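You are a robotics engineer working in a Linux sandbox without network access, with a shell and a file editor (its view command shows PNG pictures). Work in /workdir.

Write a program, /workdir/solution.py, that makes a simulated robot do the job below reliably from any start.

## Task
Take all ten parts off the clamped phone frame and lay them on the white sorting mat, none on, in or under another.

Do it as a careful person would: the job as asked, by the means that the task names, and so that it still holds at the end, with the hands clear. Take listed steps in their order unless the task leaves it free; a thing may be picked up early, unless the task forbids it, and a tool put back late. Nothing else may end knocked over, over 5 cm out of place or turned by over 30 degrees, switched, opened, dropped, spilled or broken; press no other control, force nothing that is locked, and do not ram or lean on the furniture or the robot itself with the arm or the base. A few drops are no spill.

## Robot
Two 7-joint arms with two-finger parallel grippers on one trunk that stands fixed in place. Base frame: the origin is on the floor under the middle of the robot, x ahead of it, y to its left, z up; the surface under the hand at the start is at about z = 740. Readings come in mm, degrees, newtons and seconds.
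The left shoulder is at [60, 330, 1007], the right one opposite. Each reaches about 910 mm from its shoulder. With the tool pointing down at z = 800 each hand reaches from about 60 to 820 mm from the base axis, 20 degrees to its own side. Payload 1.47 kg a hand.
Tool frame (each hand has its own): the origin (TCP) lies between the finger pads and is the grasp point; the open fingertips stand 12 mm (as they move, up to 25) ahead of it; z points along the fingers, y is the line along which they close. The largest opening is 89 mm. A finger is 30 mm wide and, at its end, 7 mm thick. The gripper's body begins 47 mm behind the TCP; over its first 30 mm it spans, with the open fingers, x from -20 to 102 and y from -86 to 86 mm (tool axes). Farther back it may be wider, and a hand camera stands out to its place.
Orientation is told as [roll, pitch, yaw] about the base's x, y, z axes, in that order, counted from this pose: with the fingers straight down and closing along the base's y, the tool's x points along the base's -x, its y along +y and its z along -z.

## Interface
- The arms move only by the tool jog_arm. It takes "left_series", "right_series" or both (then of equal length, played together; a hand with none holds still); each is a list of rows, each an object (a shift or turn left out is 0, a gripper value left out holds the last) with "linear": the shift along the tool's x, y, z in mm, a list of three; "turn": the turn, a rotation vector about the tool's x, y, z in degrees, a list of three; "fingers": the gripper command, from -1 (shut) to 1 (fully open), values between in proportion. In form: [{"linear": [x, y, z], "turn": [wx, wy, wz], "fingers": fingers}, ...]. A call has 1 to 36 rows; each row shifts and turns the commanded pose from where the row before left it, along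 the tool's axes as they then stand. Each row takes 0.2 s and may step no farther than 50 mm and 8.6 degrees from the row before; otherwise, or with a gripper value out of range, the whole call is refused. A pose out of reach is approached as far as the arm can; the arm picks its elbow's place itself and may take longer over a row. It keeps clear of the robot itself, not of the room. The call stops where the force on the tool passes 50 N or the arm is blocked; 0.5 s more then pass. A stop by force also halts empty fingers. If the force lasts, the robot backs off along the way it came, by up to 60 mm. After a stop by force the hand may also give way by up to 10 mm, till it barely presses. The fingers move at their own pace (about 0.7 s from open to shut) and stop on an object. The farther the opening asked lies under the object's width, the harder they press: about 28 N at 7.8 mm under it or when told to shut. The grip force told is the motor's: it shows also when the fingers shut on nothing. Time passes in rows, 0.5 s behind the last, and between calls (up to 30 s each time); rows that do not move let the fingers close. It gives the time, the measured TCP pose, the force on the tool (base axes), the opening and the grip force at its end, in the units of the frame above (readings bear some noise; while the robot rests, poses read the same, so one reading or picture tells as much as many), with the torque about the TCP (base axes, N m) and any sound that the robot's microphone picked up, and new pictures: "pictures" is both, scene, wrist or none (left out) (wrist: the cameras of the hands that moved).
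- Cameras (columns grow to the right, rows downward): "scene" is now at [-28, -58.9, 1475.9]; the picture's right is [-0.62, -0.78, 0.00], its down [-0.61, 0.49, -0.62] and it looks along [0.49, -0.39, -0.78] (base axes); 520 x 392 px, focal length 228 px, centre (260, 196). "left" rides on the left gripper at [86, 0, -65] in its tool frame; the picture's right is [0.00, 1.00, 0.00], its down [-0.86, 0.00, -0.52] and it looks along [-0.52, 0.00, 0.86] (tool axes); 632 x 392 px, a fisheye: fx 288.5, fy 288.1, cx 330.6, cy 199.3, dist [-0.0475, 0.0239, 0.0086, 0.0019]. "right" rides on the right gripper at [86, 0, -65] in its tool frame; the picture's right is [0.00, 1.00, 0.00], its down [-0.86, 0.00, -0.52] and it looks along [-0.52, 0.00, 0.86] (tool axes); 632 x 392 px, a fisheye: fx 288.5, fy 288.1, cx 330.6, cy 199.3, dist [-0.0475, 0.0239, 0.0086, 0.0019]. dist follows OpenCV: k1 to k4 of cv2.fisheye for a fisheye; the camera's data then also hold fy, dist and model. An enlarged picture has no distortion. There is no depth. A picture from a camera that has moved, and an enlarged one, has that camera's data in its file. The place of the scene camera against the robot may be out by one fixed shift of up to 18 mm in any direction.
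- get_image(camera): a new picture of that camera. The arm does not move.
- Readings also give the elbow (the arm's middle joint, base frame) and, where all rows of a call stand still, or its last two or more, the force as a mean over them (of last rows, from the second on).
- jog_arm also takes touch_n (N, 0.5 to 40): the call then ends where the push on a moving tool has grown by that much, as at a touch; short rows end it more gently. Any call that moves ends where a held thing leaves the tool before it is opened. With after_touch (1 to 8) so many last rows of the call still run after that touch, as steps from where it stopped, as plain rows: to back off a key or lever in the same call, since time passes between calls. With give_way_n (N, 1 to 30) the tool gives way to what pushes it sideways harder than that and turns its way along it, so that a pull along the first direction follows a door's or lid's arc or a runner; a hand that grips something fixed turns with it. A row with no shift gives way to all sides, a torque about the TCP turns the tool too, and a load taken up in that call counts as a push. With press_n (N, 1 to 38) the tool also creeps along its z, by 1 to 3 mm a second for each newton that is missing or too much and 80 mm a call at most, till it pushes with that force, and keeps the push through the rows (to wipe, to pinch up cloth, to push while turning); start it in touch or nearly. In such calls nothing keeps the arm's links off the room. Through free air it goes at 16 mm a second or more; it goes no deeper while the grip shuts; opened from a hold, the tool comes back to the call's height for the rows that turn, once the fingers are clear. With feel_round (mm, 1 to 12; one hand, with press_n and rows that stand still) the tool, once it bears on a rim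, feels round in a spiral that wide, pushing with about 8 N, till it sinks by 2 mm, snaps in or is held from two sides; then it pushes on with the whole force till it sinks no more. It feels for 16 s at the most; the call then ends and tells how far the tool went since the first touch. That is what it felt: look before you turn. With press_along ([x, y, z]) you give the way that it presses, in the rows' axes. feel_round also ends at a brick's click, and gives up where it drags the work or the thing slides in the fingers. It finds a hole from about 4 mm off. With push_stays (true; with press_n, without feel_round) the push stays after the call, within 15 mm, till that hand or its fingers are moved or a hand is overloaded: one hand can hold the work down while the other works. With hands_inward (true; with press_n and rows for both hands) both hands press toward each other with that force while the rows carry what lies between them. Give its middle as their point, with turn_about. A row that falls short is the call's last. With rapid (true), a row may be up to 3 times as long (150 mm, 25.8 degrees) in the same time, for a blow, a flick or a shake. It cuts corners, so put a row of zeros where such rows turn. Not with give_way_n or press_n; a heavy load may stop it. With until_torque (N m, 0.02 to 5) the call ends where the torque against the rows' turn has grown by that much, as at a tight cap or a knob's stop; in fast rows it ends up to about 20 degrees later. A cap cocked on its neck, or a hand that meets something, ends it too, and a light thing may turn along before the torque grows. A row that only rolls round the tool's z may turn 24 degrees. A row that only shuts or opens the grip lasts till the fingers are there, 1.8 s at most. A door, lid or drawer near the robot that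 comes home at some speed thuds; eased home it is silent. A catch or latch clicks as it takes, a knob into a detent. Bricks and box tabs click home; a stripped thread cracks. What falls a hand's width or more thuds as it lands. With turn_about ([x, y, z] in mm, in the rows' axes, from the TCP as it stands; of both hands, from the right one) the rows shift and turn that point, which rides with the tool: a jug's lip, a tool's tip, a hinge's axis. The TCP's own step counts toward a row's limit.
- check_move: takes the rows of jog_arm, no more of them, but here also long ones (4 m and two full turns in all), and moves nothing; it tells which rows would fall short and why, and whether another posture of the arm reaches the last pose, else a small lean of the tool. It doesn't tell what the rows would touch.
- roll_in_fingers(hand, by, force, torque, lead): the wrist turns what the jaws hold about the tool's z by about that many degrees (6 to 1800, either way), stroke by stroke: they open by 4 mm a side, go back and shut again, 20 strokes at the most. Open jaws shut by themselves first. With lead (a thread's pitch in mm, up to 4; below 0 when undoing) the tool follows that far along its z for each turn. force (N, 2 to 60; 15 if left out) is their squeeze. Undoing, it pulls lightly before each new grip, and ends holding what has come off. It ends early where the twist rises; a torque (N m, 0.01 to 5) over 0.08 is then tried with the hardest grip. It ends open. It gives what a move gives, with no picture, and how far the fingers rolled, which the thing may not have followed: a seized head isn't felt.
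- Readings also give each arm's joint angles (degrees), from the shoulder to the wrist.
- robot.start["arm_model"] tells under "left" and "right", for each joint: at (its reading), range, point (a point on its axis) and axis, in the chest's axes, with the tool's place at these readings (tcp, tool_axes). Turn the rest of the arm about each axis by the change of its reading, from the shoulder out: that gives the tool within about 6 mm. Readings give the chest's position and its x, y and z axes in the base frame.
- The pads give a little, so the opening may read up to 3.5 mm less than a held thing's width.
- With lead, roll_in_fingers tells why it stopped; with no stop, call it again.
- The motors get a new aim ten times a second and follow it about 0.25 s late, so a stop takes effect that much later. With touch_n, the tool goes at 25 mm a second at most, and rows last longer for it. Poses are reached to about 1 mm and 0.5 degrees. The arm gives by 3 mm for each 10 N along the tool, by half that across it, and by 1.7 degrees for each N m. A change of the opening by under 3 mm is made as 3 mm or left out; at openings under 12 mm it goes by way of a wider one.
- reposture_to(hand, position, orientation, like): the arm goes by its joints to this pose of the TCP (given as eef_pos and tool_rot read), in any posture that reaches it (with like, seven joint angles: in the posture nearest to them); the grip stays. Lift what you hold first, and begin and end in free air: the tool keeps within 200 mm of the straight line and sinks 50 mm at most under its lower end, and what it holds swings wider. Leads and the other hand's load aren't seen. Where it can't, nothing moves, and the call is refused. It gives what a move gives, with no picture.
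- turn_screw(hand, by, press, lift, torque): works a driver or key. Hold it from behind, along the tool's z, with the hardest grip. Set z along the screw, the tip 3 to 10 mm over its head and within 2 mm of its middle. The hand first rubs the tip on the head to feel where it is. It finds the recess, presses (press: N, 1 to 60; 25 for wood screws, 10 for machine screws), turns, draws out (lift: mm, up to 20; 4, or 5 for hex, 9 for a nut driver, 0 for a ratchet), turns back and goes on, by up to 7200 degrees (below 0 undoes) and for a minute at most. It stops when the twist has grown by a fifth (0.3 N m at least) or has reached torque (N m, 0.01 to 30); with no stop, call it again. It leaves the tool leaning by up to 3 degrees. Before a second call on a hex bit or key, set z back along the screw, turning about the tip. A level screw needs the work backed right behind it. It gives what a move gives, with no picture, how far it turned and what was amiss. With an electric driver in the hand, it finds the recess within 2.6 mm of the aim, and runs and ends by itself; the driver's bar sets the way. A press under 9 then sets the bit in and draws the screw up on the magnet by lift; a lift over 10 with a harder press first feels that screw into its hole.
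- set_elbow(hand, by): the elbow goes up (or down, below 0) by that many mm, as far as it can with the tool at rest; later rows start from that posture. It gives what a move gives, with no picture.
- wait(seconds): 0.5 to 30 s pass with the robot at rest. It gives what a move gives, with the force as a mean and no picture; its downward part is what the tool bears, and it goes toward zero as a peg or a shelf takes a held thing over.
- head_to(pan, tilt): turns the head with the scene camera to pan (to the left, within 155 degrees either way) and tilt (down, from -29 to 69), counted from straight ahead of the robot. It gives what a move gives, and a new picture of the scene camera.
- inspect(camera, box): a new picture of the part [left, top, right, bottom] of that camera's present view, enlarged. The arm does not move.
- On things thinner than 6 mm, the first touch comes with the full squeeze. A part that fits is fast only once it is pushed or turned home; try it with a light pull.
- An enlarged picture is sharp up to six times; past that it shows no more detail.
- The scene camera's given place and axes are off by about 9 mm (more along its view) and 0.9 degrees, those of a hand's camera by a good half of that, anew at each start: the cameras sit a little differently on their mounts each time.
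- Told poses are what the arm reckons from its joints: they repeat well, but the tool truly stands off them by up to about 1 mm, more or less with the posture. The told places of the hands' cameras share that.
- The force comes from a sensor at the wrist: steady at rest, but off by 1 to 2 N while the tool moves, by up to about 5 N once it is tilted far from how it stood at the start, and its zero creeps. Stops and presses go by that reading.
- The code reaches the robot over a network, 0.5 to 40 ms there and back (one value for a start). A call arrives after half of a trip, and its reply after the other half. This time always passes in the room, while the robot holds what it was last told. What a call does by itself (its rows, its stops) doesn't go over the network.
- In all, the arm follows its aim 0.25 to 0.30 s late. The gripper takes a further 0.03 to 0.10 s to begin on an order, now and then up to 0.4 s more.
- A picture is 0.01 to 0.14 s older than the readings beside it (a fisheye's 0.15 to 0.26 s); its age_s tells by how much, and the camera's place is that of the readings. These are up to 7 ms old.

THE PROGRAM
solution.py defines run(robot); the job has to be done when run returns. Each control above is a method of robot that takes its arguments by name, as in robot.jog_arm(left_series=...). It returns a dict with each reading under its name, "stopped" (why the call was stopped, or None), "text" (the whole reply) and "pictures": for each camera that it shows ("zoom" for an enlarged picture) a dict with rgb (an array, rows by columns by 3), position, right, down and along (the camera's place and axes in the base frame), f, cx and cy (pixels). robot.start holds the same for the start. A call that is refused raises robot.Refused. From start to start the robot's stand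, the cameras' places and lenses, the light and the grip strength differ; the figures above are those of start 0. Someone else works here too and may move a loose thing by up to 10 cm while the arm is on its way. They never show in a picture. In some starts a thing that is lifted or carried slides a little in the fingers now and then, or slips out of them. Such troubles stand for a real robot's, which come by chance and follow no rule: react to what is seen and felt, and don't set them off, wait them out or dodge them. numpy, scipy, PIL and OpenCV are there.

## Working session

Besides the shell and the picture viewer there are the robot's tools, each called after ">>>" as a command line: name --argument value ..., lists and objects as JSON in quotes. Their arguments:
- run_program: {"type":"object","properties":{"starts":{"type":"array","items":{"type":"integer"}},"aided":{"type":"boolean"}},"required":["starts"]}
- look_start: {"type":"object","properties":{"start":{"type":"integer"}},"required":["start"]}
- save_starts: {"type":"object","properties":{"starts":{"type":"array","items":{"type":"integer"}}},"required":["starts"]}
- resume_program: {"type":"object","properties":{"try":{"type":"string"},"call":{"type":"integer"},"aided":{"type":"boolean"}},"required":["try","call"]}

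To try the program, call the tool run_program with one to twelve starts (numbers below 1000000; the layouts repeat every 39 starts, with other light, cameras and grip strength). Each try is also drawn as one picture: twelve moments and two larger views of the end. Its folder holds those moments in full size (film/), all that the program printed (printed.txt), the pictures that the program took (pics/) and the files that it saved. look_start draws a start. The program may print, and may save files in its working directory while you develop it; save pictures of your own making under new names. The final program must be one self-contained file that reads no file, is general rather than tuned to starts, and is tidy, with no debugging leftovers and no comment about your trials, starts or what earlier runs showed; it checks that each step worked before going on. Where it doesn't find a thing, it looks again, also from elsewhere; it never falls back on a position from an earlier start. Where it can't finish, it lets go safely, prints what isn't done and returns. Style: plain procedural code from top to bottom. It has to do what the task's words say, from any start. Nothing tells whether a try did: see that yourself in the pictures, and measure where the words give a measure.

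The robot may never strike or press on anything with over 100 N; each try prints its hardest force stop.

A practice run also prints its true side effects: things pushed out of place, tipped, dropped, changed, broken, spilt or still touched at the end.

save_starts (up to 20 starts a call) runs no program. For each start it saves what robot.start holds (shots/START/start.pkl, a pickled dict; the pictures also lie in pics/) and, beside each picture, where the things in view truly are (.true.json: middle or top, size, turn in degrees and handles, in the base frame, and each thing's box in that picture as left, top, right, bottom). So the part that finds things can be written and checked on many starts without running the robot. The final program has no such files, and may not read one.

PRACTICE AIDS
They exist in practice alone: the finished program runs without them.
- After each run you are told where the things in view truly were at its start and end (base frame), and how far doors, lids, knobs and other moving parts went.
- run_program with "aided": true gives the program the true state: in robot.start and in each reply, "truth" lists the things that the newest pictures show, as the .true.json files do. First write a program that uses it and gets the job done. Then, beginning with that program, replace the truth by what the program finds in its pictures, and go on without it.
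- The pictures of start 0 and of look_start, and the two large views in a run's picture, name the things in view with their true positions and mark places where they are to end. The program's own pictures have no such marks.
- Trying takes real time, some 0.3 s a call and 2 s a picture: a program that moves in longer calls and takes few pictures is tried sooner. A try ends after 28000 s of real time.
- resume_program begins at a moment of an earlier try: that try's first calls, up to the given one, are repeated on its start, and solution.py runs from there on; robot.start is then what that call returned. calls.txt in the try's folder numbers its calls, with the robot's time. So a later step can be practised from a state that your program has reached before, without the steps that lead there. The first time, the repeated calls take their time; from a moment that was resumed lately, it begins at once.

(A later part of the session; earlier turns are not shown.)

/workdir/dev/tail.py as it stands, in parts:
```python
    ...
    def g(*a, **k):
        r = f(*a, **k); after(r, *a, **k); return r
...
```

```bash
cd /workdir && cat src/f_survey.py src/g_search.py; cat dev/build.sh dev/tail.py
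```

```text
# ---------------------------------------------------------------- looking round

ON_BENCH = np.array([1, 1, 0, 0, 0, 0.5])
BLUE_TINT, WHITE_TINT = [-1, 0, 1], [1, 1, 1]


def fingers_now(job):
    return make_thing("fingers", finger_blocks(job["opening"]), 50, job["tool"])


def look(job, point, radius):
    """An enlarged picture, from the right hand, of what lies within the radius of a point."""
    lens = dict(job["lens"], camera=job["tool"] @ job["camera_on_tool"])
    pixels = project(lens, job["mount"], point + radius * spin(0)[0] @ turn(np.outer(range(0, 360, 30), UP)))
    low = pixels.min(0).clip([110, 0], [480, 320])
    high = pixels.max(0).clip(low + 70, [550, 390])
    picture = job["robot"].inspect(camera="right", box=[int(edge) for edge in (*low, *high)])["pictures"]["zoom"]
    return dict(make_view(picture), hand=[fingers_now(job)])


def look_widely(job):
    return dict(make_view(job["robot"].get_image(camera="right")["pictures"]["right"]), hand=[fingers_now(job)])


def hover_over(job, point, height, yaw):
    """Aim the open hand at a point from a height, turned by yaw from outward, and leaning no more than it must."""
    out = outward(job, point)
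    poses = [above_things(job, backed(make_pose(tool_axes(heading(out) + yaw, lean * np.cross(out, UP)), point), height))
             for lean in (0, 8, -8, 16, -16, 24, 32, 40)]
    travel(job, min(poses, key=lambda pose: max(arm_strain(job, pose[:3, :3], pose[:3, 3])[0], 0.4)), FULL_OPENING)


def look_over(job, points):
    """A picture of the stretch of bench round each point, from high above it."""
    views = []
    for point in points:
        hover_over(job, point, 200, 180)
        views.append(dict(look(job, point, 175), aim=point))
    return views


def frame_group(job):
    return [job["frame"], *(part for part in job["parts"] if part["place"] == "seat")]


def moved(things, motion):
    return [dict(thing, pose=motion @ thing["pose"]) for thing in things]


def shift_frame(job, motion):
    for thing in (*frame_group(job), job["brackets"]):
        thing["pose"] = motion @ thing["pose"]


def refit(job, view, group, others, spread):
    """The motion that lays a group, which may have been shifted by the spread, on a view, and the support for it."""
    fits = []
    for shift in (np.zeros(3), *(spread * spin(angle)[:, 0] for angle in range(0, 360, 60))):
        guess = make_pose(np.eye(3), shift)
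        motion, _, support = fit_edges([view], job["mount"], moved(group, guess), others, 2 * ON_BENCH, (10, 6, 4, 3, 2))
        fits.append((motion @ guess, support))
    return max(fits, key=lambda fit: fit[1])


def find_board(job):
    """Spot the blue work board with the head camera, turning the head if need be."""
    picture = job["robot"].start["pictures"]["scene"]
    for pan, tilt in ((-35, 50), (5, 45), (45, 45), (-70, 45), (0, 65)):
        pose, likeness = find_sheet(make_view(picture), np.eye(4), job["board"], BLUE_TINT, [400, 0, BENCH_Z], 700)
        if likeness > 0.45:
            job["board"]["pose"] = pose
            return True
        picture = job["robot"].head_to(pan=pan, tilt=tilt)["pictures"]["scene"]
    return False


def spot_frame(job, view, radius):
    """The motion that best lays the frame on a view, and the support for it.

    Till the camera is calibrated, the frame may seem to lie higher or lower than it does.
    """
    freedom = [5, 5, 0, 0, 0, 3] if job["calibrated"] else [5, 5, 5, 1, 1, 3]
    pivot = to_world(job["frame"]["pose"], [0, 0, 25])
    matches = []
    for rise in (0,) if job["calibrated"] else range(-18, 19, 6):
        grid = level_grid(pivot + rise * UP, radius + 90, 1.5)
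        matches += match_from_above(edge_field(view, job["mount"], grid), grid, frame_group(job), pivot, pivot[2] - 3)
    fits = [(np.eye(4), 0.0)]
    for (_, place, yaw), flip in product(sorted(matches, key=lambda match: -match[0])[:3], (0, 180)):
        guess = nudge(np.r_[place - pivot, 0, 0, yaw + flip], pivot)
        motion, _, support = fit_edges([view], job["mount"], moved(frame_group(job), guess), [], freedom, (6, 4, 3, 2))
        fits.append((motion @ guess, support - 1e-4 * abs(heading((motion @ guess)[:, 0]))))
    return max(fits, key=lambda fit: fit[1])


def find_frame(job):
    """Search for the clamped frame round where it was last thought to be, from several sides if need be."""
    centre = job["frame"]["pose"][:3, 3]
    for yaw, height in ((180, 170), (100, 190), (260, 190), (180, 240)):
        hover_over(job, centre + 25 * UP, height, yaw)
        motion, support = spot_frame(job, look(job, centre + 25 * UP, 200), 130)
        if support > 0.3:
            shift_frame(job, nudge([*(to_world(motion, centre) - centre)[:2], 0, 0, 0, heading(motion[:, 0])], centre))
            return True
    return False


def find_sheet_by_hand(job, sheet, tint, view):
    """Look for a sheet near the frame in a view from the hand, and note its place; tells whether it is there."""
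    pose, likeness = find_sheet(view, job["mount"], sheet, tint, job["frame"]["pose"][:3, 3], 520)
    if likeness < 0.8:
        return False
    options = [dict(sheet, pose=pose @ make_pose(spin(angle), 0)) for angle in (0, 90)]
    fits = [fit_edges([view], job["mount"], [option], [job["frame"]], 8 * ON_BENCH, (6, 4, 3, 2)) for option in options]
    best = np.argmax([support for _, _, support in fits])
    sheet["pose"] = fits[best][0] @ options[best]["pose"]
    return True


def find_mat(job):
    """Find the white mat, and where the board now lies, from high over the frame and then over the bench beside it."""
    for along in (0, 280, -280):
        point = to_world(job["frame"]["pose"], [along, 0, 0])
        hover_over(job, point, 230, 180)
        view = look_widely(job)
        find_sheet_by_hand(job, job["board"], BLUE_TINT, view)
        if (find_sheet_by_hand(job, job["mat"], WHITE_TINT, view)
                or find_sheet_by_hand(job, job["mat"], WHITE_TINT, look(job, point, 260))):
            job["lookouts"] = [job["mat"]["pose"][:3, 3], to_world(job["frame"]["pose"], [0, 0, 20])]
            return True
    return False


def calibrate(job, height):
    """Work out how the hand camera sits, from pictures of the frame from four sides."""
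    centre = job["frame"]["pose"][:3, 3]
    marks = outline_of(job["frame"])[::10]
    views, seen = [], []
    for yaw, along in ((90, -45), (150, 45), (210, -45), (270, 45)):
        hover_over(job, to_world(job["frame"]["pose"], [along, 0, 25]), height, yaw)
        views.append(look(job, centre + 20 * UP, 120))
        seen.append(project(views[-1], job["mount"], to_world(spot_frame(job, views[-1], 25)[0], marks)))

    def misses(change):
        motion, mount = nudge(change[:6] * ON_BENCH, centre), nudge(change[6:], np.zeros(3))
        return np.r_[change, np.ravel([project(view, mount, to_world(motion, marks)) for view in views] - np.array(seen))]

    rough = least_squares(misses, np.zeros(12), loss="soft_l1").x
    shift_frame(job, nudge(rough[:6] * ON_BENCH, centre))
    motion, mount, support = fit_edges(views, nudge(rough[6:], np.zeros(3)), frame_group(job), [], 10 * ON_BENCH,
                                       (8, 6, 4, 3, 2, 2), [6, 6, 6, 0.8, 0.8, 0.8])
    if support > 0.45:
        shift_frame(job, motion)
        job.update(mount=mount, calibrated=True)
    return job["calibrated"]


def centre_camera_on_fingers(job):
    """Take out the camera's last sideways error, which the two fingers show best."""
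    set_opening(job, 25)
    job["robot"].wait(seconds=0.5)
    tip, half = tip_length(job["opening"]), job["opening"] / 2
    blocks = [block(-width, width, *sorted(way * (half + np.array(span))), tip - 15, tip - back)
              for way in (-1, 1) for width, span, back in ((15, (0, 2), 2.5), (15.5, (2, FINGER_THICKNESS), 1.5))]
    view = dict(look(job, to_world(job["tool"], [0, 0, tip]), 35), hand=[])
    fingers = make_thing("fingers", blocks, 1, job["tool"])
    _, mount, support = fit_edges([view], job["mount"], [fingers], [], np.zeros(6), (10, 6, 4, 3), [1, 0.5, 0, 0, 0, 0])
    if support > 0.1:
        job["mount"] = shifted(job["mount"], [mount[0, 3] - job["mount"][0, 3], 0, 0])


# ---------------------------------------------------------------- finding a part that got away

BOX_TURNS = Rotation.create_group("O").as_matrix()
OCTANTS = np.array(list(product((-1, 1), repeat=3)))
UNDECIDED = 0.65
PLAUSIBLE, CONVINCING = 0.1, 0.2


def changes(job, earlier, grid):
    """How far, from 0 to 1, the overview differs from an earlier one at each point of the grid."""
    result = np.full(grid.shape[:2], -1.0)
    for now, before in zip(job["overview"], earlier):
        pixels = [project(view, job["mount"], grid) for view in (now, before)]
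        shown = in_picture(now, pixels[0]) & in_picture(before, pixels[1])
        new, old = sample(now["shades"], pixels[0]), sample(before["shades"], pixels[1])
        new -= np.median((new - old)[shown], axis=0) if shown.any() else 0
        differs = np.maximum(new - cv2.dilate(old, np.ones((3, 3))), cv2.erode(old, np.ones((3, 3))) - new).max(2)
        differs = cv2.GaussianBlur(differs.clip(0, 0.2) * shown, (0, 0), 1.5)
        differs = cv2.dilate(((differs - 0.02) / 0.06).clip(0, 1), np.ones((5, 5)))
        result[shown] = np.maximum(result, differs)[shown]
    return np.where(result < 0, UNDECIDED, result)


def unexplained_edges(job, part, view, grid):
    """The view's edge field without the edges of the other things whose places are known."""
    eye = (view["camera"] @ job["mount"])[:3, 3]
    step = grid[0, 1, 0] - grid[0, 0, 0]
    known = np.zeros((*grid.shape[:2], 2), np.float32)
    others = [job["mat"], job["board"], job["frame"], *other_parts(job, part)]
    for other in others:
        points = to_world(other["pose"], other["points"])
        rays = np.stack([points, points + other["directions"] @ other["pose"][:3, :3].T]) - eye
        cells = (eye + rays * (grid[0, 0, 2] - eye[2]) / rays[..., 2:] - grid[0, 0])[..., :2] / step
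        starts, ends = cells[:, ~hidden(others, eye, points)]
        for cell, doubled in zip(starts.round().astype(int), 2 * np.radians(heading((ends - starts).T) + 90)):
            cv2.circle(known, cell.tolist(), round(1.2 / step), (np.cos(doubled), np.sin(doubled)), -1)
    field = edge_field(view, job["mount"], grid)
    return field - known * np.sum(field * known, axis=2, keepdims=True).clip(0)


def remember(job, part):
    """Note where the part surely lay, and how the bench looked then."""
    part.update(was=middle_of(part), before=job["overview"], missed=[])


def likely_places(job, part, views, earlier, tried):
    """New places where the part's outline shows in the views, above all where it lay or the overview has changed."""
    upright = dict(part, pose=make_pose(np.eye(3), -part["box"].mean(0)))
    found = []
    for view, height in product(views, (8, 28)):
        grid = level_grid([*view["aim"][:2], job["bench"]["pose"][2, 3] + height], 180, 1.0)
        was, last, shoulder, *lookouts = (np.linalg.norm((grid - point)[..., :2], axis=2)
                                          for point in (part["was"], middle_of(part), job["shoulder"], *job["lookouts"]))
        weight = np.maximum(changes(job, earlier, grid), 0.2 + 0.6 * (was < np.linalg.norm(part["box"][1]) + 2))
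        weight *= (shoulder > 220) * (np.minimum(*lookouts) < 320) / (1 + (last / 250) ** 2)
        field = unexplained_edges(job, part, view, grid) * weight[..., None].astype(np.float32)
        eye = (view["camera"] @ job["mount"])[:3, 3]
        found += [{"score": score, "pose": make_pose(spin(yaw), place), "sight": (place - eye) / (place - eye)[2]}
                  for score, place, yaw in match_from_above(field, grid, [upright], np.zeros(3), -99)]
    places = []
    for place in sorted(found, key=lambda place: -place["score"]):
        offsets = [other["pose"][:3, 3] - place["pose"][:3, 3] for other in tried + places]
        if all(np.linalg.norm(offset - offset[2] * place["sight"]) > 7 for offset in offsets):
            places.append(place)
    return places


def edge_agreement(part, axes, middles, fields, grid, stride):
    """For many poses of the part, by how much its edges agree better than chance with the fields seen from each eye."""
    own = (part["points"] - part["box"].mean(0))[::stride].astype(np.float32)
    visible = np.array([~hidden([dict(part, pose=np.eye(4))], corner * [500, 500, 1000], part["points"][::stride])
                        for corner in OCTANTS])
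    turned = axes.transpose(0, 2, 1).astype(np.float32)
    offsets, directions = own @ turned, part["directions"][::stride].astype(np.float32) @ turned
    total = 0.0
    for eye, field in fields:
        rays = offsets + (middles - eye)[:, None].astype(np.float32)
        slant = rays[..., :2] / rays[..., 2:]
        found = sample(field, (slant * np.float32(grid[0, 0, 2] - eye[2]) + np.float32(eye - grid[0, 0])[:2]) / 0.4)
        x, y = np.moveaxis(directions[..., :2] - slant * directions[..., 2:], -1, 0)
        length = np.sqrt(x * x + y * y) + 1e-6
        agreement = (found[..., 0] * (y * y - x * x) - found[..., 1] * 2 * x * y) / length - 0.25 * length
        total += np.sum(agreement * visible[((eye - middles)[:, None] @ axes > 0)[:, 0] @ [4, 2, 1]], axis=1)
    return total / len(own) / len(fields)


def fit_part(job, part, views, place):
    """The part's best pose near a place, and its merit; bred from many poses that rest on what is there."""
    things, hull = surroundings(job, part), hull_points(part)
    radius = np.linalg.norm(hull, axis=1).max()
    grid = level_grid(place["pose"][:3, 3], radius + 35, 0.4)
    heights = cv2.erode(height_map(things, grid), np.ones((5, 5)))
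    fields = [((view["camera"] @ job["mount"])[:3, 3], unexplained_edges(job, part, view, grid)) for view in views]

    def merits(axes, middles, blur, stride):
        blurred = [(eye, cv2.GaussianBlur(field, (0, 0), blur / 0.4)) for eye, field in fields]
        blurred = [(eye, field / (np.linalg.norm(field, axis=2, keepdims=True) + 0.3)) for eye, field in blurred]
        gap = middles[:, 2] - resting_heights(hull, axes, middles, heights, grid)
        tilt = np.sort(np.abs(axes[:, 2]))[:, 1]
        return edge_agreement(part, axes, middles, blurred, grid, stride) - 0.03 * (np.abs(gap) - 1).clip(0) - 0.03 * tilt

    random = np.random.default_rng(part["tries"])
    lying = BOX_TURNS[np.abs(BOX_TURNS[:, 2]) @ np.ptp(part["box"], axis=0) < 14]
    count, degrees = 20000, 57 / radius
    tilts = random.normal(size=(count, 3)) * [1, 1, 0] * random.choice([0, 0, 5, 18], (count, 1))
    yaws = np.outer(random.normal(size=count) * 2.5 * degrees, UP)
    axes = turn(tilts) @ turn(yaws) @ place["pose"][:3, :3] @ lying[random.integers(len(lying), size=count)]
    middles = place["pose"][:3, 3] + random.normal(size=(count, 3)) * [2, 2, 0]
    for _ in range(2):
        middles += np.outer(resting_heights(hull, axes, middles, heights, grid) - middles[:, 2], place["sight"])
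    brood = 1
    for blur, keep in ((1.2, 300), (1.0, 150), (0.8, 80), (0.6, 40), (0.4, 20), (0.3, 8)):
        score = merits(axes, middles, blur, len(part["points"]) // 90 + 1)
        best = np.arange(0, len(score), brood) + score.reshape(-1, brood).argmax(1)
        brood = 40
        best = np.repeat(best[np.argsort(-score[best])[:keep]], brood)
        jitter = random.normal(size=(len(best), 6)) * blur * np.tile(np.linspace(0, 1, brood), keep)[:, None]
        axes, middles = turn(jitter[:, 3:] * degrees) @ axes[best], middles[best] + jitter[:, :3]
    poses = []
    for turned, middle in zip(axes[::brood], middles[::brood]):
        guess = dict(part, pose=make_pose(turned, middle - turned @ part["box"].mean(0)))
        poses.append(fit_edges(views, job["mount"], [guess], things, [1, 1, 1, *[degrees] * 3], (4, 3, 2))[0] @ guess["pose"])
    poses = np.array(poses)
    score = merits(poses[:, :3, :3], (poses @ [*part["box"].mean(0), 1])[:, :3], 0.3, 1)
    return poses[score.argmax()], score.max()


def set_at_rest(job, part):
    """Put a part that was just found into its seat, or flat on what it lies on, if it is that near to either."""
    level = dict(part, pose=resting_pose(part))
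    grid = level_grid(middle_of(part), 70, 0.5)
    height = resting_heights(hull_points(part), level["pose"][None, :3, :3], middle_of(part)[None],
                             height_map(surroundings(job, part), grid), grid)[0]
    level["pose"] = shifted(level["pose"], (height - middle_of(part)[2]) * UP)
    seated = dict(part, pose=job["frame"]["pose"] @ make_pose(np.eye(3), PARTS[part["name"]][0]))
    part["place"] = "loose"
    for option, place in ((level, "loose"), (seated, "seat")):
        apart = np.linalg.norm((outline_of(part)[:, None] - outline_of(option)) * [0.5, 0.5, 1], axis=2)
        if apart.min(1).max() < 0.8:
            part.update(pose=option["pose"], place=place)


def lies_well(job, part):
    """Whether the part lies on the mat itself, well inside it and apart from the others."""
    points = to_local(job["mat"]["pose"], to_world(part["pose"], np.vstack([part["corners"], part["points"]])))
    gap, border = sample(room_on_mat(job, part), points[:, :2] + job["mat"]["box"][1, :2]).min(0)
    tilt = np.sort(np.abs(part["pose"][2, :3]))[1]
    return gap > 3 and border > 6 and points[:, 2].min() < 1.5 and (tilt < 0.2 or part["blocks"][0]["corner"] > 0)


def look_closely(job, point, radius, first_yaw):
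    views = []
    for yaw in (0, 85, 170):
        hover_over(job, point, 90, first_yaw + yaw)
        views.append(look(job, point, radius))
    return views


def change_at(job, part):
    """How far the overview has changed where the part is noted to lie, since its place was last sure."""
    grid = level_grid(middle_of(part), 80, 1.0)
    cells = (to_world(part["pose"], part["points"]) - grid[0, 0])[:, :2]
    return sample(changes(job, part["before"], grid), cells).mean()


def credit(job, part):
    """What speaks for the part lying as it is noted: a change in the overview there, and no empty grip there so far."""
    middle = middle_of(part)
    changed = change_at(job, part) if np.linalg.norm(middle - part["was"]) > np.linalg.norm(part["box"][1]) else UNDECIDED
    return 0.18 * changed - 0.06 - 0.04 * sum(np.linalg.norm(middle - empty) < 5 for empty in part["missed"])


def searches(job, part):
    """The views to search, lot by lot, each lot with an overview to compare: the mat and frame, then the bench round them."""
    yield job["overview"], part["before"]
    yield job["overview"], job["first overview"]
    around = [centre + 160 * spin(angle) @ unit(centre - other)
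              for centre, other in (job["lookouts"], job["lookouts"][::-1]) for angle in (0, 100, -100)]
    for point in sorted(around, key=lambda point: np.linalg.norm(point - middle_of(part))):
        yield look_over(job, [point]), part["before"]


def locate(job, part, least):
    """Look closely at each likely place till a fit is convincing; note the best one if it has the least merit asked."""
    radius = np.linalg.norm(part["box"][1]) + 40
    tried, best = [], (None, 0.0)
    for place in (place for lot in searches(job, part) for place in likely_places(job, part, *lot, tried)[:4]):
        tried.append(place)
        views = look_closely(job, place["pose"][:3, 3], radius, 75 + 20 * (part["tries"] % 3))
        pose, merit = fit_part(job, part, views, place)
        best = max(best, (pose, merit + credit(job, dict(part, pose=pose))), key=lambda fit: fit[1])
        if best[1] > CONVINCING + 0.03 * (len(tried) < 4):
            break
    if best[1] > least:
        part["pose"] = best[0]
        set_at_rest(job, part)
    return best[1] > least


def take_first_overview(job):
    """Picture the mat and the frame, and note by how much the frame seems displaced from up there."""
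    job["first overview"] = job["overview"] = look_over(job, job["lookouts"])
    job["skew"] = refit(job, job["overview"][1], frame_group(job), [], 6)[0]


def take_overview(job):
    """Picture the mat and the frame again, and follow them if they have been moved."""
    job["overview"] = mat_view, frame_view = look_over(job, job["lookouts"])
    mat_support = fit_edges([mat_view], job["mount"], [job["mat"]], [job["frame"]], 2 * ON_BENCH, (6, 4, 3, 2))[2]
    motion, support = refit(job, frame_view, moved(frame_group(job), job["skew"]), [], 6)
    if support > 0.25 and mat_support > 0.15:
        shift_frame(job, np.linalg.inv(job["skew"]) @ motion @ job["skew"])
    elif find_frame(job) and find_mat(job):
        take_first_overview(job)


def has_left_seat(job, part):
    """Whether the overview has changed at a seat that is in plain sight, and no longer shows the part there."""
    view = job["overview"][1]
    seated, *others = moved([part, *other_parts(job, part)], job["skew"])
    covered = hidden(others, view["camera"][:3, 3], to_world(seated["pose"], seated["points"])).mean()
    support = fit_edges([view], job["mount"], [seated], [job["frame"], *others], 0.3 * ON_BENCH, (2,))[2]
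    return covered < 0.3 and support < 0.33 and change_at(job, part) > 0.6


def check_parts(job):
    """Look over the bench, make sure of each part's place, and find those that are not where they should be."""
    take_overview(job)
    for part in job["parts"]:
        if part["place"] == "mat" or part["place"] == "loose" and lies_well(job, part):
            motion, _, support = fit_edges(job["overview"][:1], job["mount"], [part], [], [3, 3, 0, 0, 0, 5], (8, 5, 3, 2))
            part.update(pose=motion @ part["pose"], place="lost" if support < 0.22 else "mat")
    for part in sorted(job["parts"], key=lambda part: (part["place"] != "lost", -len(part["points"]))):
        if part["place"] == "seat" and has_left_seat(job, part):
            locate(job, part, CONVINCING)
        if part["place"] in ("seat", "mat"):
            remember(job, part)
        elif part["place"] == "lost" and part["tries"] < MOST_TRIES:
            part["tries"] += 0 if locate(job, part, PLAUSIBLE) else 4
    for part in job["parts"]:
        if part["place"] in ("mat", "loose"):
            part["place"] = "mat" if lies_well(job, part) else "loose"
#!/bin/sh
# dev build: sh dev/build.sh [extra tail]; final build: sh dev/build.sh final
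cd /workdir
if [ "$1" = final ]; then cat src/*.py > solution.py; else cat src/*.py dev/tail.py $1 > solution.py; fi
python -m py_compile solution.py && wc -l solution.py


# ---- dev logging (not part of the final program)
import time as _time, pickle as _pickle, traceback as _tb
np.set_printoptions(precision=2, suppress=True, linewidth=200)
_L = {'f': None, 't0': _time.time(), 'views': [], 'job': None, 'ev': []}
def _log(*a):
    if _L['f'] is None: _L['f'] = open('log.txt', 'w')
    print('%5.0f' % (_time.time() - _L['t0']), *a, file=_L['f'], flush=True)
def _snapshot(job):
    return {k: ([{a: (list(b) if isinstance(b, list) else b.copy() if a == 'pose' else b) for a, b in p.items() if a != 'before'} for p in v] if k == 'parts' else dict(v) if k in ('frame', 'board', 'mat', 'bench', 'brackets') else v)
            for k, v in job.items() if k not in ('robot', 'reading', 'lens', 'overview', 'first overview')}
def _wrap(name, after):
    if name not in globals(): return
    f = globals()[name]
    def g(*a, **k):
        r = f(*a, **k); after(r, *a, **k); return r
    globals()[name] = g
def _loc(job, p): return to_local(job['frame']['pose'], p)
def _follow(r, job, path, **k):
    R = job['reading']; tips = to_world(job['tool'], fingertips(job['opening']))
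    _log('   jog t%.0f n%d' % (R['t'], len(path)), ' '.join('%s%.1f' % (a[0], b) for a, b in k.items()), 'tcp', _loc(job, job['tool'][:3, 3]), 'miss', to_local(job['tool'], path[-1][:3, 3]), 'low %.1f w%.1f g%.0f' % (_loc(job, tips)[:, 2].min(), job['opening'], R['right_grip_force']), 'F', R['right_force'], 'q', np.round(R['right_joint angles']).astype(int), 'el', int(R['right_elbow'][2]), (r or '')[:70].replace('stopped in row','STOP').replace('(right hand): the ',''))
_wrap('follow', _follow)
_wrap('set_opening', lambda r, job, w: _log('   open', round(w, 1), '->', job['opening'], 'grip', job['reading']['right_grip_force'], 'F', job['reading']['right_force'], 'tcp', _loc(job, job['tool'][:3, 3])))
def _fit(r, views, mount, group, *a):
    c = middle_of(group[0])
    if not _L.get('quiet'): _log('   fit', group[0]['name'], len(group), 'd', to_world(r[0], c) - c, turn_vector(r[0][:3, :3]), 'mount', r[1][:3, 3], turn_vector(r[1][:3, :3]), 's%.2f' % r[2])
_wrap('fit_edges', _fit)
_wrap('find_sheet', lambda r, v, m, sheet, *a: _log('   sheet', sheet['name'], None if r[0] is None else r[0][:3, 3], round(r[1], 2)))
def _view(r, job, *a):
    _L['views'].append({'view': {k: v for k, v in r.items() if isinstance(v, (list, type(None))) or np.size(v) < 100}, 'rgb': cv2.imencode('.png', np.round(np.exp(r['shades']) - 30).clip(0, 255).astype('u1'))[1], 'job': _snapshot(job)})
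    r['index'] = len(_L['views']) - 1
    _log('   view', len(_L['views']) - 1)
_wrap('look', _view); _wrap('look_widely', _view)
def _plan(r, job, *a):
    if r:
        p, g = r; tool = p['pose'] @ g['hold']
        _log('PLAN', p['name'], p['place'], 'm%.1f ov%.1f slack%.1f bears%d w%.1f' % (g['merit'], g['overlap'], g['slack'], g['bears'], g['width']), g['kind'], 'y', job['frame']['pose'][:3, :3].T @ tool[:3, 1], 'tcp', _loc(job, tool[:3, 3]), 'spot', _loc(job, g['spot'][:3, 3]))
_wrap('next_transfer', _plan)
_wrap('plan_slide', lambda r, job, part: (_log('SLIDE', part['name'], r and job['frame']['pose'][:3, :3].T @ r['shift']), _L['ev'].append('slide')))
_wrap('unwind_shoulder', lambda r, job: (_log('UNWIND', job['reading']['right_joint angles']), _L['ev'].append('unwind')))
_refit = refit
def refit(job, view, group, *a):
    _L['quiet'] = True; r = _refit(job, view, group, *a); _L['quiet'] = False
    c = middle_of(group[0])
    _log('   refit', group[0]['name'], len(group), 'd', (job['frame']['pose'][:3, :3].T @ (to_world(r[0], c) - c))[:2], '%.1f' % heading(r[0][:, 0]), 's%.2f' % r[1]); return r
for _n in ('aim_at', 'lower_fingers', 'take_hold', 'carry', 'locate'):
    def _res(r, job, part, *a, _n=_n, **k):
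        _log(' ', _n, part['name'], r)
        if not r or _n == 'locate': _L['ev'].append('%s:%s%s' % (_n, part['name'][:5], '' if not r else '+'))
    _wrap(_n, _res)
_fit_part = fit_part
def fit_part(job, part, views, place):
    _L['quiet'] = True; r = _fit_part(job, part, views, place); _L['quiet'] = False
    q = dict(part, pose=r[0])
    _log('  FIT', part['name'], 'score %.2f' % place['score'], 'merit %.2f%+.2f' % (r[1], credit(job, q)), 'at', _loc(job, middle_of(q)).round(1), 'up', r[0][2, :3], 'yaw %.0f' % heading(job['frame']['pose'][:3, :3].T @ r[0][:3, 0]), 'v', views[0]['index'])
    _L.setdefault('fits', []).append(dict(name=part['name'], views=[v['index'] for v in views], place=place, pose=r[0], merit=r[1], before=[v['index'] for v in part['before']], after=[v['index'] for v in job['overview']]))
    return r
_wrap('has_left_seat', lambda r, job, part: r and (_log('LEFT SEAT', part['name']), _L['ev'].append('left:' + part['name'][:5])))
_wrap('check_parts', lambda r, job: _log('  STATE', ' '.join('%s:%s' % (p['name'][:4], p['place']) for p in job['parts'])))
def _verdict(robot):
    T = robot.get_image(camera='right').get('truth') or []
    T = {t['name']: t for t in (T['things'] if isinstance(T, dict) else T)}
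    _log('TRUTH', T)
    mat = T.pop('white sorting mat', None)
    if not mat: return print('no truth')
    P = make_pose(spin(mat['yaw']), mat.get('centre', mat.get('top')))
    L = {n: to_local(P, t['centre']) for n, t in T.items() if 'frame' not in n and 'work board' not in n}
    print('TRUE', len(L), 'seen; off:', [n for n, q in L.items() if np.abs(q[:2]).max() > 125 or abs(q[2]) > 7])
_run = run
def run(robot):
    _L.update(f=None, t0=_time.time(), views=[], ev=[], fits=[])
    try:
        _run(robot)
        if 'truth' in robot.start: _verdict(robot)
    except Exception:
        _log(_tb.format_exc()); raise
    finally:
        _pickle.dump(_L['views'], open('views.pkl', 'wb')); _pickle.dump(_L['fits'], open('fits.pkl', 'wb'))
        print(' '.join(_L['ev']), '%.0fs' % (_time.time() - _L['t0']))
```

```bash
cd /workdir && for r in runs/04[4-9]_*; do grep -n "take_hold vibration motor False" $r/log.txt | sed "s|^|$r |"; done; echo; r=runs/049_start41; n=$(grep -n "take_hold vibration motor False" $r/log.txt | head -1 | cut -d: -f1); sed -n "$((n-14)),$((n+3))p" $r/log.txt | cut -c1-230
```

```text
runs/049_start41 259:  267   take_hold vibration motor False
runs/049_start41 572:  723   take_hold vibration motor False

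  253    fit earpiece 1 d [-0.07  0.06  0.  ] [0. 0. 0.] mount [-0.59  2.59  0.74] [-0.1  -0.33  0.02] s0.67
  253    fit vibration motor 1 d [0.   0.01 0.  ] [0. 0. 0.] mount [-0.59  2.59  0.74] [-0.1  -0.33  0.02] s0.37
  253   STATE loud:mat ribb:mat ante:mat batt:mat main:mat char:seat vibr:seat larg:seat smal:seat earp:seat
  257 PLAN vibration motor seat m3.3 ov3.9 slack1.2 bears1 w10.0 (0, 0, 22) y [1. 0. 0.] tcp [-62.   -22.52  50.54] spot [ 362.73 -110.54    0.14]
  260    jog t238 n4 o30.0 tcp [-61.65 -34.11  79.8 ] miss [-0.21 -0.34 -0.3 ] low 51.1 w30.7 g0 F [-0.5, -0.3, -0.9] q [  8  36  28 106 -26  22   6] el 1218 
  262    view 24
  262    refit frame 6 d [-0.5 -0.2] 0.1 s0.39
  262   aim_at vibration motor True
  262    open 12.4 -> 12.7 grip 0.1 F [-0.5, -0.3, -0.9] tcp [-61.28 -33.89  80.9 ]
  263    jog t242 n3 t6.0 tcp [-61.98 -25.05  56.8 ] miss [ 0.   -0.02 -0.14] low 27.8 w12.7 g0 F [-0.7, -0.2, -0.8] q [ 10  40  26 104 -28  21   6] el 1203 
  265    jog t244 n9 t1.5 tcp [-62.45 -22.14  49.8 ] miss [-0.06  0.46  0.51] low 20.8 w12.7 g0 F [-0.5, -0.2, -0.4] q [ 11  41  25 103 -28  20   7] el 1198 STOP 9 force on the tool changed by as muc
  265   lower_fingers vibration motor True
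  266    open 7.5 -> 9.6 grip 19.4 F [-0.5, -0.3, -0.7] tcp [-62.02 -22.29  49.9 ]
  267    jog t247 n5 t3.6 tcp [-61.6  -22.57  56.7 ] miss [ 0.44 -0.84  0.07] low 27.8 w9.6 g0 F [-0.3, -0.2, -0.9] q [ 10  40  26 103 -28  21   6] el 1202 
  267   take_hold vibration motor False
  268    open 12.4 -> 12.5 grip 0.1 F [-0.3, -0.3, -0.9] tcp [-61.6  -22.57  56.7 ]
  269    jog t249 n3  tcp [-61.83 -32.47  79.4 ] miss [ 1.02 -0.33 -0.24] low 50.4 w12.0 g0 F [-0.3, -0.4, -1.1] q [  8  36  28 106 -26  22   5] el 1216 
  270    jog t252 n9 o88.9 tcp [252.2  -81.43 183.3 ] miss [ 0.52 -1.28  0.87] low 165.7 w88.8 g0 F [-0.4, 0.1, 0.0] q [ -4  38  18  80 -16  40   9] el 1206 
```

```bash
cd /workdir && python - <<'E'
import re,glob,collections
res=collections.defaultdict(list)
for f in sorted(glob.glob('runs/04[3-9]_*/log.txt')):
    L=open(f).read().split('\n')
    name=None
    for i,l in enumerate(L):
        if 'PLAN' in l: name=' '.join(l.split()[2:4])
        m=re.search(r'open ([\d.]+) -> ([\d.]+) grip ([\d.]+)',l)
        if m and 'lower_fingers' in L[i-1] and float(m[1])>0:
            seq=[]
            for k in L[i+1:i+9]:
                mm=re.search(r' w([\d.]+) g(\d+)',k)
                if mm and 'jog' in k: seq.append((mm[1],mm[2]))
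                if 'open' in k: break
            res[name].append((f[5:-8],m[1],m[2],m[3],seq[:4]))
for n,v in res.items():
    print(n,len(v))
    if 'vibr' in n:
        for x in v: print('  ',*x)
    else:
        for x in v[:5]: print('  ',*x)
E
```

```text
None 23Traceback (most recent call last):
  File "<stdin>", line 18, in <module>
TypeError: argument of type 'NoneType' is not iterable
```

```bash
cd /workdir && python - <<'E'
import re,glob,collections
res=collections.defaultdict(list)
for f in sorted(glob.glob('runs/04[4-9]_*/log.txt')):
    L=open(f).read().split('\n')
    name='?'
    for i,l in enumerate(L):
        if 'PLAN' in l: name=' '.join(l.split()[2:4])
        m=re.search(r'open ([\d.]+) -> ([\d.]+) grip ([\d.]+)',l)
        if m and 'lower_fingers' in L[i-1] and float(m[1])>0:
            seq=[]
            for k in L[i+1:i+9]:
                mm=re.search(r' w([\d.]+) g(\d+)',k)
                if mm and 'jog' in k: seq.append(mm[1]+'/'+mm[2])
                if 'open' in k: break
            res[name].append((f[5:-8],m[1],m[2],m[3],*seq[:4]))
for n,v in res.items():
    print(n,len(v))
    for x in (v if 'vibr' in n else v[:4]): print('  ',*x)
E
```

```text
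vibration motor 34
   044_start0 7.5 9.7 18.5 9.7/19 9.7/19 9.7/14 9.7/15
   044_start5 7.5 9.7 19.2 9.7/19 9.7/19 9.7/19 9.7/19
   044_start5 7.5 9.7 18.9 9.7/19 9.7/19 9.7/19 9.7/19
   045_start43 7.5 9.6 18.8 9.6/20 9.6/19
   045_start45 7.5 9.5 18.8 9.5/19 9.5/18
   045_start45 7.8 10.0 18.4 10.0/18 10.0/18 10.0/18 10.0/18
   045_start47 7.5 9.7 19.9 9.7/20 9.7/20
   045_start47 7.5 10.1 18.1 10.1/18 10.1/18 10.1/18 10.1/18
   045_start8 7.5 11.2 19.0 11.2/18 9.6/19
   045_start8 7.5 9.6 19.1 9.6/19 9.6/19 9.6/19 9.6/19
   046_start43 7.5 9.6 19.1 9.6/19 9.6/19
   046_start43 7.5 9.6 18.4 9.6/18 9.6/18 9.6/19 9.6/18
   046_start49 7.5 9.6 17.5 9.6/18 9.6/18
   046_start49 7.5 9.6 17.9 9.6/18 9.6/18 9.6/18 9.6/18
   046_start52 7.5 11.2 17.1 11.2/17 9.6/18
   046_start56 7.5 9.6 18.4 9.6/18 9.6/18
   046_start56 7.5 9.6 18.0 9.6/18 9.6/18 9.6/18 9.6/18
   046_start56 7.5 9.6 20.0 9.6/20 9.6/20 9.6/19 9.6/20
   047_start50 7.5 9.4 18.4 9.4/18 9.4/18
   047_start50 7.5 9.4 18.3 9.4/18 9.4/18 9.4/18 9.4/18
   047_start52 7.5 9.6 18.5 9.6/19 9.6/19
   047_start53 7.5 9.6 19.3 9.6/19 9.6/19
   047_start56 7.5 9.6 18.8 9.6/18 9.6/19
   047_start56 1.7 4.4 25.7 4.4/26 4.4/26 4.4/26 4.4/26
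   048_start54 7.5 11.2 17.8 11.2/18 9.6/20 9.6/20 9.6/20
   048_start57 7.5 9.6 19.2 9.6/19 9.6/20 9.6/19 9.6/19
   049_start20 7.5 9.7 19.1 9.7/19 9.7/20 9.7/19 9.7/19
   049_start41 7.5 9.6 19.4 9.6/0
   049_start60 7.5 10.8 15.3 10.8/15 9.4/15 9.1/16 9.1/16
   049_start61 7.5 9.8 18.6 9.8/19 9.8/18 9.8/19 9.8/19
   049_start64 7.5 9.6 20.4 9.6/19 9.6/20 9.6/20 9.6/20
   049_start65 7.5 9.6 18.8 9.6/19 9.6/19 9.6/19 9.6/20
   049_start66 7.5 9.6 16.3 9.6/17 9.6/17 9.6/17 9.6/17
   049_start9 7.5 9.5 19.0 9.5/19 9.5/19 9.5/19 9.5/19
large camera 34
   044_start0 10.5 12.8 16.3 12.8/17 12.8/17 12.8/16 12.8/17
   044_start0 10.5 12.8 17.4 12.8/16 12.8/16 12.8/17 12.8/16
   044_start5 10.5 12.8 16.5 12.8/17 12.8/16 12.8/16 12.8/17
   044_start5 10.5 12.8 16.6 12.8/17 12.8/16 12.8/17 12.8/16
small camera 35
   044_start0 6.5 8.8 18.2 8.8/19 8.8/19 8.8/18 8.8/19
   044_start0 3.6 5.9 27.5 5.9/27 5.9/27 5.9/28 5.9/27
   044_start5 6.5 9.2 19.0 9.2/19 9.2/19 9.2/18 9.2/18
   044_start5 3.6 5.9 27.6 5.9/27 5.9/27 5.9/27 5.9/27
earpiece seat 22
   044_start0 10.5 12.8 16.3 12.8/17 12.8/17 12.8/16 10.3/0
   044_start5 10.5 12.8 18.6 12.8/19 12.8/18 12.8/18 12.8/18
   045_start43 10.5 13.3 16.7 13.3/17 13.3/15
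   045_start45 10.5 12.8 15.8 12.8/16 12.8/16
earpiece loose 8
   044_start0 2.0 4.4 25.8 4.4/26 4.4/26 4.4/26 4.4/27
   044_start5 10.5 12.8 16.5 12.8/17 12.8/16 12.8/16 12.8/16
   045_start45 10.7 13.3 18.9 13.3/19 13.3/18 13.3/19 13.3/19
   045_start47 10.5 13.1 18.6 13.1/19 13.1/19 13.1/18 13.1/19
ribbon connector 1
   045_start43 23.6 23.7 0.1 23.7/0 88.8/0 88.8/0
charging board 6
   045_start43 30.4 30.4 0.1 30.4/0 88.8/0 88.8/0
   045_start43 30.8 30.8 0.0 30.8/0 88.4/0 88.4/0
   045_start43 30.8 30.8 0.0 30.8/0 88.8/0 88.8/0
   045_start43 30.1 30.8 0.1 30.8/0 88.8/0 88.8/0
main board 2
   046_start56 46.0 45.6 0.0 46.0/0 88.8/0 88.8/0
   047_start50 36.9 35.7 0.0 36.0/0 88.9/0 88.5/0
```

```bash
cd /workdir && r=runs/049_start41; grep -n "PLAN\|FIT\|SLIDE\|False\|locate" $r/log.txt | sed -n 6,40p | cut -c1-170; sed -n "562,574p" $r/log.txt | cut -c1-200; grep -n "jog_arm" $r/calls.txt | head -3; wc -l $r/calls.txt
```

```text
248:  257 PLAN vibration motor seat m3.3 ov3.9 slack1.2 bears1 w10.0 (0, 0, 22) y [1. 0. 0.] tcp [-62.   -22.52  50.54] spot [ 362.73 -110.54    0.14]
259:  267   take_hold vibration motor False
279:  291   FIT vibration motor score 0.38 merit 0.30+0.02 at [-62.4 -27.7  24.8] up [ 0.02 -0.    1.  ] yaw -60 v 27
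280:  291   locate vibration motor True
286:  295 PLAN vibration motor loose m3.5 ov3.3 slack1.2 bears0 w10.0 (30, 0, 22) y [ 0.86 -0.51  0.01] tcp [-60.39 -23.58  52.13] spot [ 362.98 -110.41    0.  ]
303:  314   carry vibration motor False
323:  336   FIT vibration motor score 0.27 merit -0.39+0.10 at [424.2 -74.    2.1] up [-0.06 -0.14  0.99] yaw 5 v 33
330:  351   FIT vibration motor score 0.12 merit 0.07-0.02 at [323.7  -5.2   4.1] up [-0.19  0.97  0.13] yaw -178 v 36
337:  363   FIT vibration motor score 0.07 merit 0.10-0.05 at [409.7 -62.1   3.4] up [0.1  0.99 0.11] yaw -177 v 39
344:  377   FIT vibration motor score 0.06 merit 0.02-0.02 at [ 335.9 -196.4    3. ] up [-0.94 -0.   -0.34] yaw -90 v 42
351:  393   FIT vibration motor score 0.24 merit 0.14-0.06 at [272.8   0.9   7.6] up [-0.   -1.   -0.09] yaw -179 v 45
358:  405   FIT vibration motor score 0.20 merit 0.10-0.06 at [271.1 -74.3   3.9] up [-1.    0.05 -0.07] yaw -125 v 48
365:  418   FIT vibration motor score 0.20 merit 0.10-0.06 at [266.7 -37.6   7.2] up [-0.09  0.95  0.28] yaw 168 v 51
372:  430   FIT vibration motor score 0.19 merit 0.06-0.06 at [270.3 -99.5   8.2] up [ 0.08 -0.98  0.18] yaw -11 v 54
381:  445   FIT vibration motor score 0.09 merit 0.08+0.06 at [ 135.9 -192.1    3.3] up [-0.1   0.99  0.14] yaw -2 v 58
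388:  456   FIT vibration motor score 0.08 merit 0.04-0.03 at [ 125.9 -224.5    4.4] up [0.99 0.09 0.11] yaw 48 v 61
395:  468   FIT vibration motor score 0.08 merit 0.10-0.04 at [ 100.6 -191.7    3.4] up [ 0.08 -0.99  0.11] yaw 178 v 64
402:  480   FIT vibration motor score 0.08 merit -0.08+0.06 at [ 410.4 -288.7    4.1] up [-0.07  1.   -0.07] yaw -21 v 67
411:  494   FIT vibration motor score 0.13 merit 0.10+0.06 at [ 463.3 -198.2    3.1] up [-0.99  0.02 -0.15] yaw -97 v 71
418:  505   FIT vibration motor score 0.10 merit 0.08-0.05 at [ 427.9 -197.7    3. ] up [-0.98  0.02 -0.21] yaw -88 v 74
425:  516   FIT vibration motor score 0.10 merit 0.08+0.06 at [ 461.3 -198.4    3.3] up [-0.99  0.09 -0.13] yaw -124 v 77
432:  527   FIT vibration motor score 0.09 merit -0.05+0.06 at [ 463.3 -254.6    3.3] up [ 0.98  0.09 -0.19] yaw 114 v 80
441:  543   FIT vibration motor score 0.17 merit 0.11-0.06 at [323.1 -24.3   5.6] up [-0.99 -0.01  0.13] yaw -2 v 84
448:  553   FIT vibration motor score 0.05 merit 0.08-0.06 at [328.8 -51.    4. ] up [-0.09  0.99  0.11] yaw 91 v 87
455:  564   FIT vibration motor score 0.04 merit 0.15-0.06 at [272.4   0.8   7.7] up [ 0.01 -1.   -0.07] yaw -178 v 90
462:  577   FIT vibration motor score 0.04 merit 0.11-0.06 at [323.  -44.6   5.7] up [0.03 0.99 0.12] yaw 90 v 93
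471:  591   FIT vibration motor score 0.06 merit 0.09+0.03 at [ 141.5 -191.7    4.2] up [-0.98  0.07  0.2 ] yaw -70 v 97
478:  602   FIT vibration motor score 0.06 merit 0.11+0.08 at [ 109.2 -195.8    4.2] up [-0.03 -0.99  0.13] yaw 179 v 100
485:  612   FIT vibration motor score 0.04 merit 0.04-0.04 at [-59.9 -38.4  24.5] up [ 1.   -0.    0.04] yaw 97 v 103
492:  623   FIT vibration motor score 0.04 merit -0.00+0.06 at [-63.1 -21.9  27.6] up [ 0.36 -0.85 -0.38] yaw -1 v 106
501:  636   FIT vibration motor score 0.05 merit 0.01-0.06 at [95.4 -0.5 24.8] up [-0.05  0.9  -0.42] yaw 96 v 110
508:  646   FIT vibration motor score 0.03 merit 0.11-0.06 at [42.2 25.1 24.9] up [-0.99  0.13 -0.05] yaw 19 v 113
515:  657   FIT vibration motor score 0.02 merit 0.01-0.06 at [ 61.4 -31.3  25.7] up [ 0.99 -0.15  0.03] yaw -7 v 116
522:  667   FIT vibration motor score 0.02 merit -0.01-0.06 at [-1.8 -1.6 26.1] up [ 0.99  0.11 -0.04] yaw 163 v 119
531:  680   FIT vibration motor score 0.06 merit 0.03-0.06 at [-70.9  -8.7  26.7] up [-0.99  0.01 -0.12] yaw -7 v 123
  719    refit vibration motor 1 d [2.45 0.38] 0.1 s0.19
  719   aim_at vibration motor True
  719    open 10.2 -> 10.8 grip 0.1 F [-0.3, 1.1, 1.8] tcp [  78.88 -185.13   81.  ]
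  720    jog t856 n6 t6.0 tcp [ 107.75 -191.08   38.8 ] miss [-0.91 -0.17  0.39] low 8.1 w10.8 g0 F [-0.3, 1.1, 1.9] q [ 16  32   9 110 -54  48 108] el 1229 
  721    jog t856 n1  tcp [ 106.2  -190.93   38.  ] miss [ 0.07 -0.08  0.88] low 7.3 w10.8 g0 F [-0.4, 0.8, 1.8] q [ 16  32   9 110 -54  48 109] el 1228 
  721    jog t857 n1  tcp [ 107.75 -191.08   37.9 ] miss [-0.51 -0.11  0.39] low 7.2 w10.8 g0 F [-0.5, 1.0, 1.8] q [ 16  32   8 110 -54  48 109] el 1228 
  722    jog t859 n8 t1.5 tcp [ 111.   -191.96   31.6 ] miss [ 0.09 -0.12  0.86] low 0.9 w10.8 g0 F [-0.5, 0.8, 1.7] q [ 16  33   8 110 -54  47 109] el 1225 
  723    jog t860 n1 t1.5 tcp [ 111.92 -192.03   31.1 ] miss [-0.45 -0.07  0.18] low 0.4 w10.8 g0 F [-0.1, 1.0, 1.8] q [ 16  33   8 110 -54  47 109] el 1225 
  723   lower_fingers vibration motor True
  723    open 0 -> 0.0 grip 22.9 F [-0.5, 1.1, 2.0] tcp [ 112.13 -192.25   31.1 ]
  723   take_hold vibration motor False
  724    open 10.2 -> 10.8 grip 0.0 F [-0.4, 1.1, 1.9] tcp [ 112.06 -192.18   31.1 ]
  724    jog t863 n5  tcp [  80.78 -185.22   80.7 ] miss [-0.13 -0.63  0.65] low 50.0 w10.8 g0 F [-0.1, 0.9, 1.9] q [ 18  26  11 111 -50  52 106] el 1247 
1:1 2.6 s jog_arm
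2:2 7.7 s jog_arm
5:5 18.9 s jog_arm
922 runs/049_start41/calls.txt
```

```bash
cd /workdir && ls -d runs/042* runs/043*; for r in runs/042_* runs/043_*; do grep -n -B2 -A4 "open 8.* grip 0\.[0-9]" $r/log.txt | head -12 | cut -c1-175 | sed "s|^|${r#runs/} |"; done | head -50; cat dev/x_fling.py
```

```text
runs/042_start20
runs/042_start41
runs/042_start60
runs/042_start61
runs/042_start63
runs/042_start9
runs/043_start20
runs/043_start60
043_start20 842- 1212    refit vibration motor 1 d [-2.9  -0.88] -0.0 s0.32
043_start20 843- 1212   aim_at vibration motor True
043_start20 844: 1213    open 8.7 -> 8.0 grip 0.1 F [-0.3, -0.3, -1.1] tcp [ 89.58 -18.63  79.7 ]
043_start20 845- 1214    jog t1524 n3 t6.0 tcp [ 81.58 -19.84  55.4 ] miss [ 0.97 -0.11 -1.1 ] low 28.5 w8.0 g0 F [0.0, -0.1, -0.9] q [-101   16   93  151  -11   33   -4] el 1289 
043_start20 846- 1215    jog t1525 n1  tcp [ 81.98 -18.34  56.5 ] miss [ 0.04 -0.52 -0.46] low 29.7 w8.0 g0 F [-0.1, 0.3, -0.6] q [-101   16   93  151  -11   34   -4] el 1289 
043_start20 847- 1215    jog t1526 n1  tcp [ 81.08 -19.04  56.7 ] miss [ 0.28  0.26 -0.25] low 29.9 w8.0 g0 F [-0.3, 0.1, -0.6] q [-102   16   94  151  -11   33   -4] el 1289 
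043_start20 848- 1216    jog t1526 n1  tcp [ 81.08 -19.14  56.7 ] miss [ 0.38  0.59 -0.07] low 29.9 w8.0 g0 F [-0.2, 0.1, -0.9] q [-102   16   94  151  -11   33   -4] el 1289 
043_start20 --
043_start20 852- 1219    open 0 -> 0.0 grip 21.3 F [-0.2, 0.0, -0.5] tcp [ 80.78 -19.64  49.2 ]
043_start20 853- 1219   take_hold vibration motor False
043_start20 854: 1220    open 8.7 -> 9.9 grip 0.1 F [-0.2, -0.3, -0.5] tcp [ 81.28 -18.94  49.6 ]
043_start20 855- 1221    jog t1533 n3  tcp [ 86.68 -17.83  80.1 ] miss [-0.9  -0.12  0.13] low 53.0 w9.9 g0 F [-0.2, 0.3, -0.7] q [-112   20  104  150  -14   39   -2] el 1287 


# ---- dev: carry the small parts again and again with different squeezes; note where those that slip end up
_NAMES = {'vibration motor': 'motor', 'small camera': 'small camera', 'large camera': 'large camera', 'earpiece': 'earpiece'}
def _true(job, part):
    T = job['robot'].get_image(camera='right').get('truth') or []
    T = T['things'] if isinstance(T, dict) else T
    return [_loc(job, np.array(t['centre'])).round() for t in T if _NAMES[part['name']] in t['name']]
_set_opening = set_opening
def set_opening(job, w):
    _set_opening(job, job['width'] - 2.5 if w == 0 and job.get('mode') == 'G' else w)
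def carry(job, part, grip):
    goal = grip["spot"] @ grip["hold"]; start = part['pose'] @ grip['hold']
    rise = max(780 - outline_of(part)[:, 2].min(), 12)
    def lost(phase):
        if holding(job): return False
        at = _loc(job, (job['tool'] @ np.linalg.inv(grip['hold']))[:3, 3]).round()
        job['robot'].wait(seconds=1.5)
        _log('SLIP', job['mode'], part['name'][:5], phase, at, _true(job, part)); return True
    move(job, shifted(start, rise * UP), 6)
    if lost('rise'): return False
    if job['mode'] == 'E':
        set_opening(job, job['opening'] - 2)
        if lost('ease'): return False
    _log('HELD', job['mode'], part['name'][:5], job['reading']['right_grip_force'])
    A = job['frame']['pose'][:3, :3]; over = shifted(goal, 40 * UP)
    u = _loc(job, over[:3, 3])[0]
    for pose in (shifted(over, A @ [200 - u, 0, 0]), shifted(over, A @ [340 - u, 0, 0]), shifted(over, A @ [200 - u, 0, 0]), over):
        move(job, pose, 16, level=True)
        if lost('way'): return False
    move(job, shifted(goal, 14 * UP), 8)
    if not move(job, shifted(goal, 3 * UP), 2.5, touch_n=2.5):
        move(job, shifted(goal, -3 * UP), 1.2, touch_n=2)
    return not lost('down')
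def _view(*a): pass
def _run(robot):
    job = start_job(robot); survey(job)
    small = [p for p in job['parts'] if p['name'] in _NAMES]
    order = [small[0], small[2], small[0], small[3], small[0], small[1], small[0]]
    for k in range(_N):
        part = order[k % 7]; job['mode'] = 'FEG'[k % 3]
        if part['place'] == 'lost': continue
        part['tries'] = 8; part['failed'] = []
        grip = plan_transfer(job, part)
        if not grip: _log('NOPLAN', part['name']); continue
        job['width'] = grip['width']
        if part['place'] == 'mat': part['place'] = 'loose'
        transfer(job, part, grip)
        if part['place'] == 'lost': check_parts(job)
        del _L['views'][:-40]
def _verdict(robot): pass
_N = 105
```

```bash
cd /workdir && for r in runs/042_* runs/043_*; do grep -B3 -A1 "SLIP E vibra ease\|carry vibration motor False" $r/log.txt | grep "open\|SLIP" | grep -v "open 1[0-9]" | cut -c1-150 | sed "s|^|${r#runs/} |"; done | head -40
```

```text
042_start20   380    open 7.7 -> 8.8 grip 0.1 F [-0.2, -0.1, -0.6] tcp [-62.25 -19.71  56.8 ]
042_start61   330    open 7.8 -> 9.0 grip 0.1 F [-0.3, -0.4, -0.7] tcp [-61.7 -22.6  57. ]
042_start61   366    open 7.8 -> 7.0 grip 0.0 F [-0.4, -0.3, -0.2] tcp [-63.22 -23.71  59.  ]
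043_start20   240    open 7.9 -> 7.1 grip 0.0 F [-0.3, 0.1, -0.5] tcp [327.49 -91.96  64.3 ]
043_start20   241 SLIP E vibra ease [328. -92.  44.] [array([323., -92.,   2.])]
```

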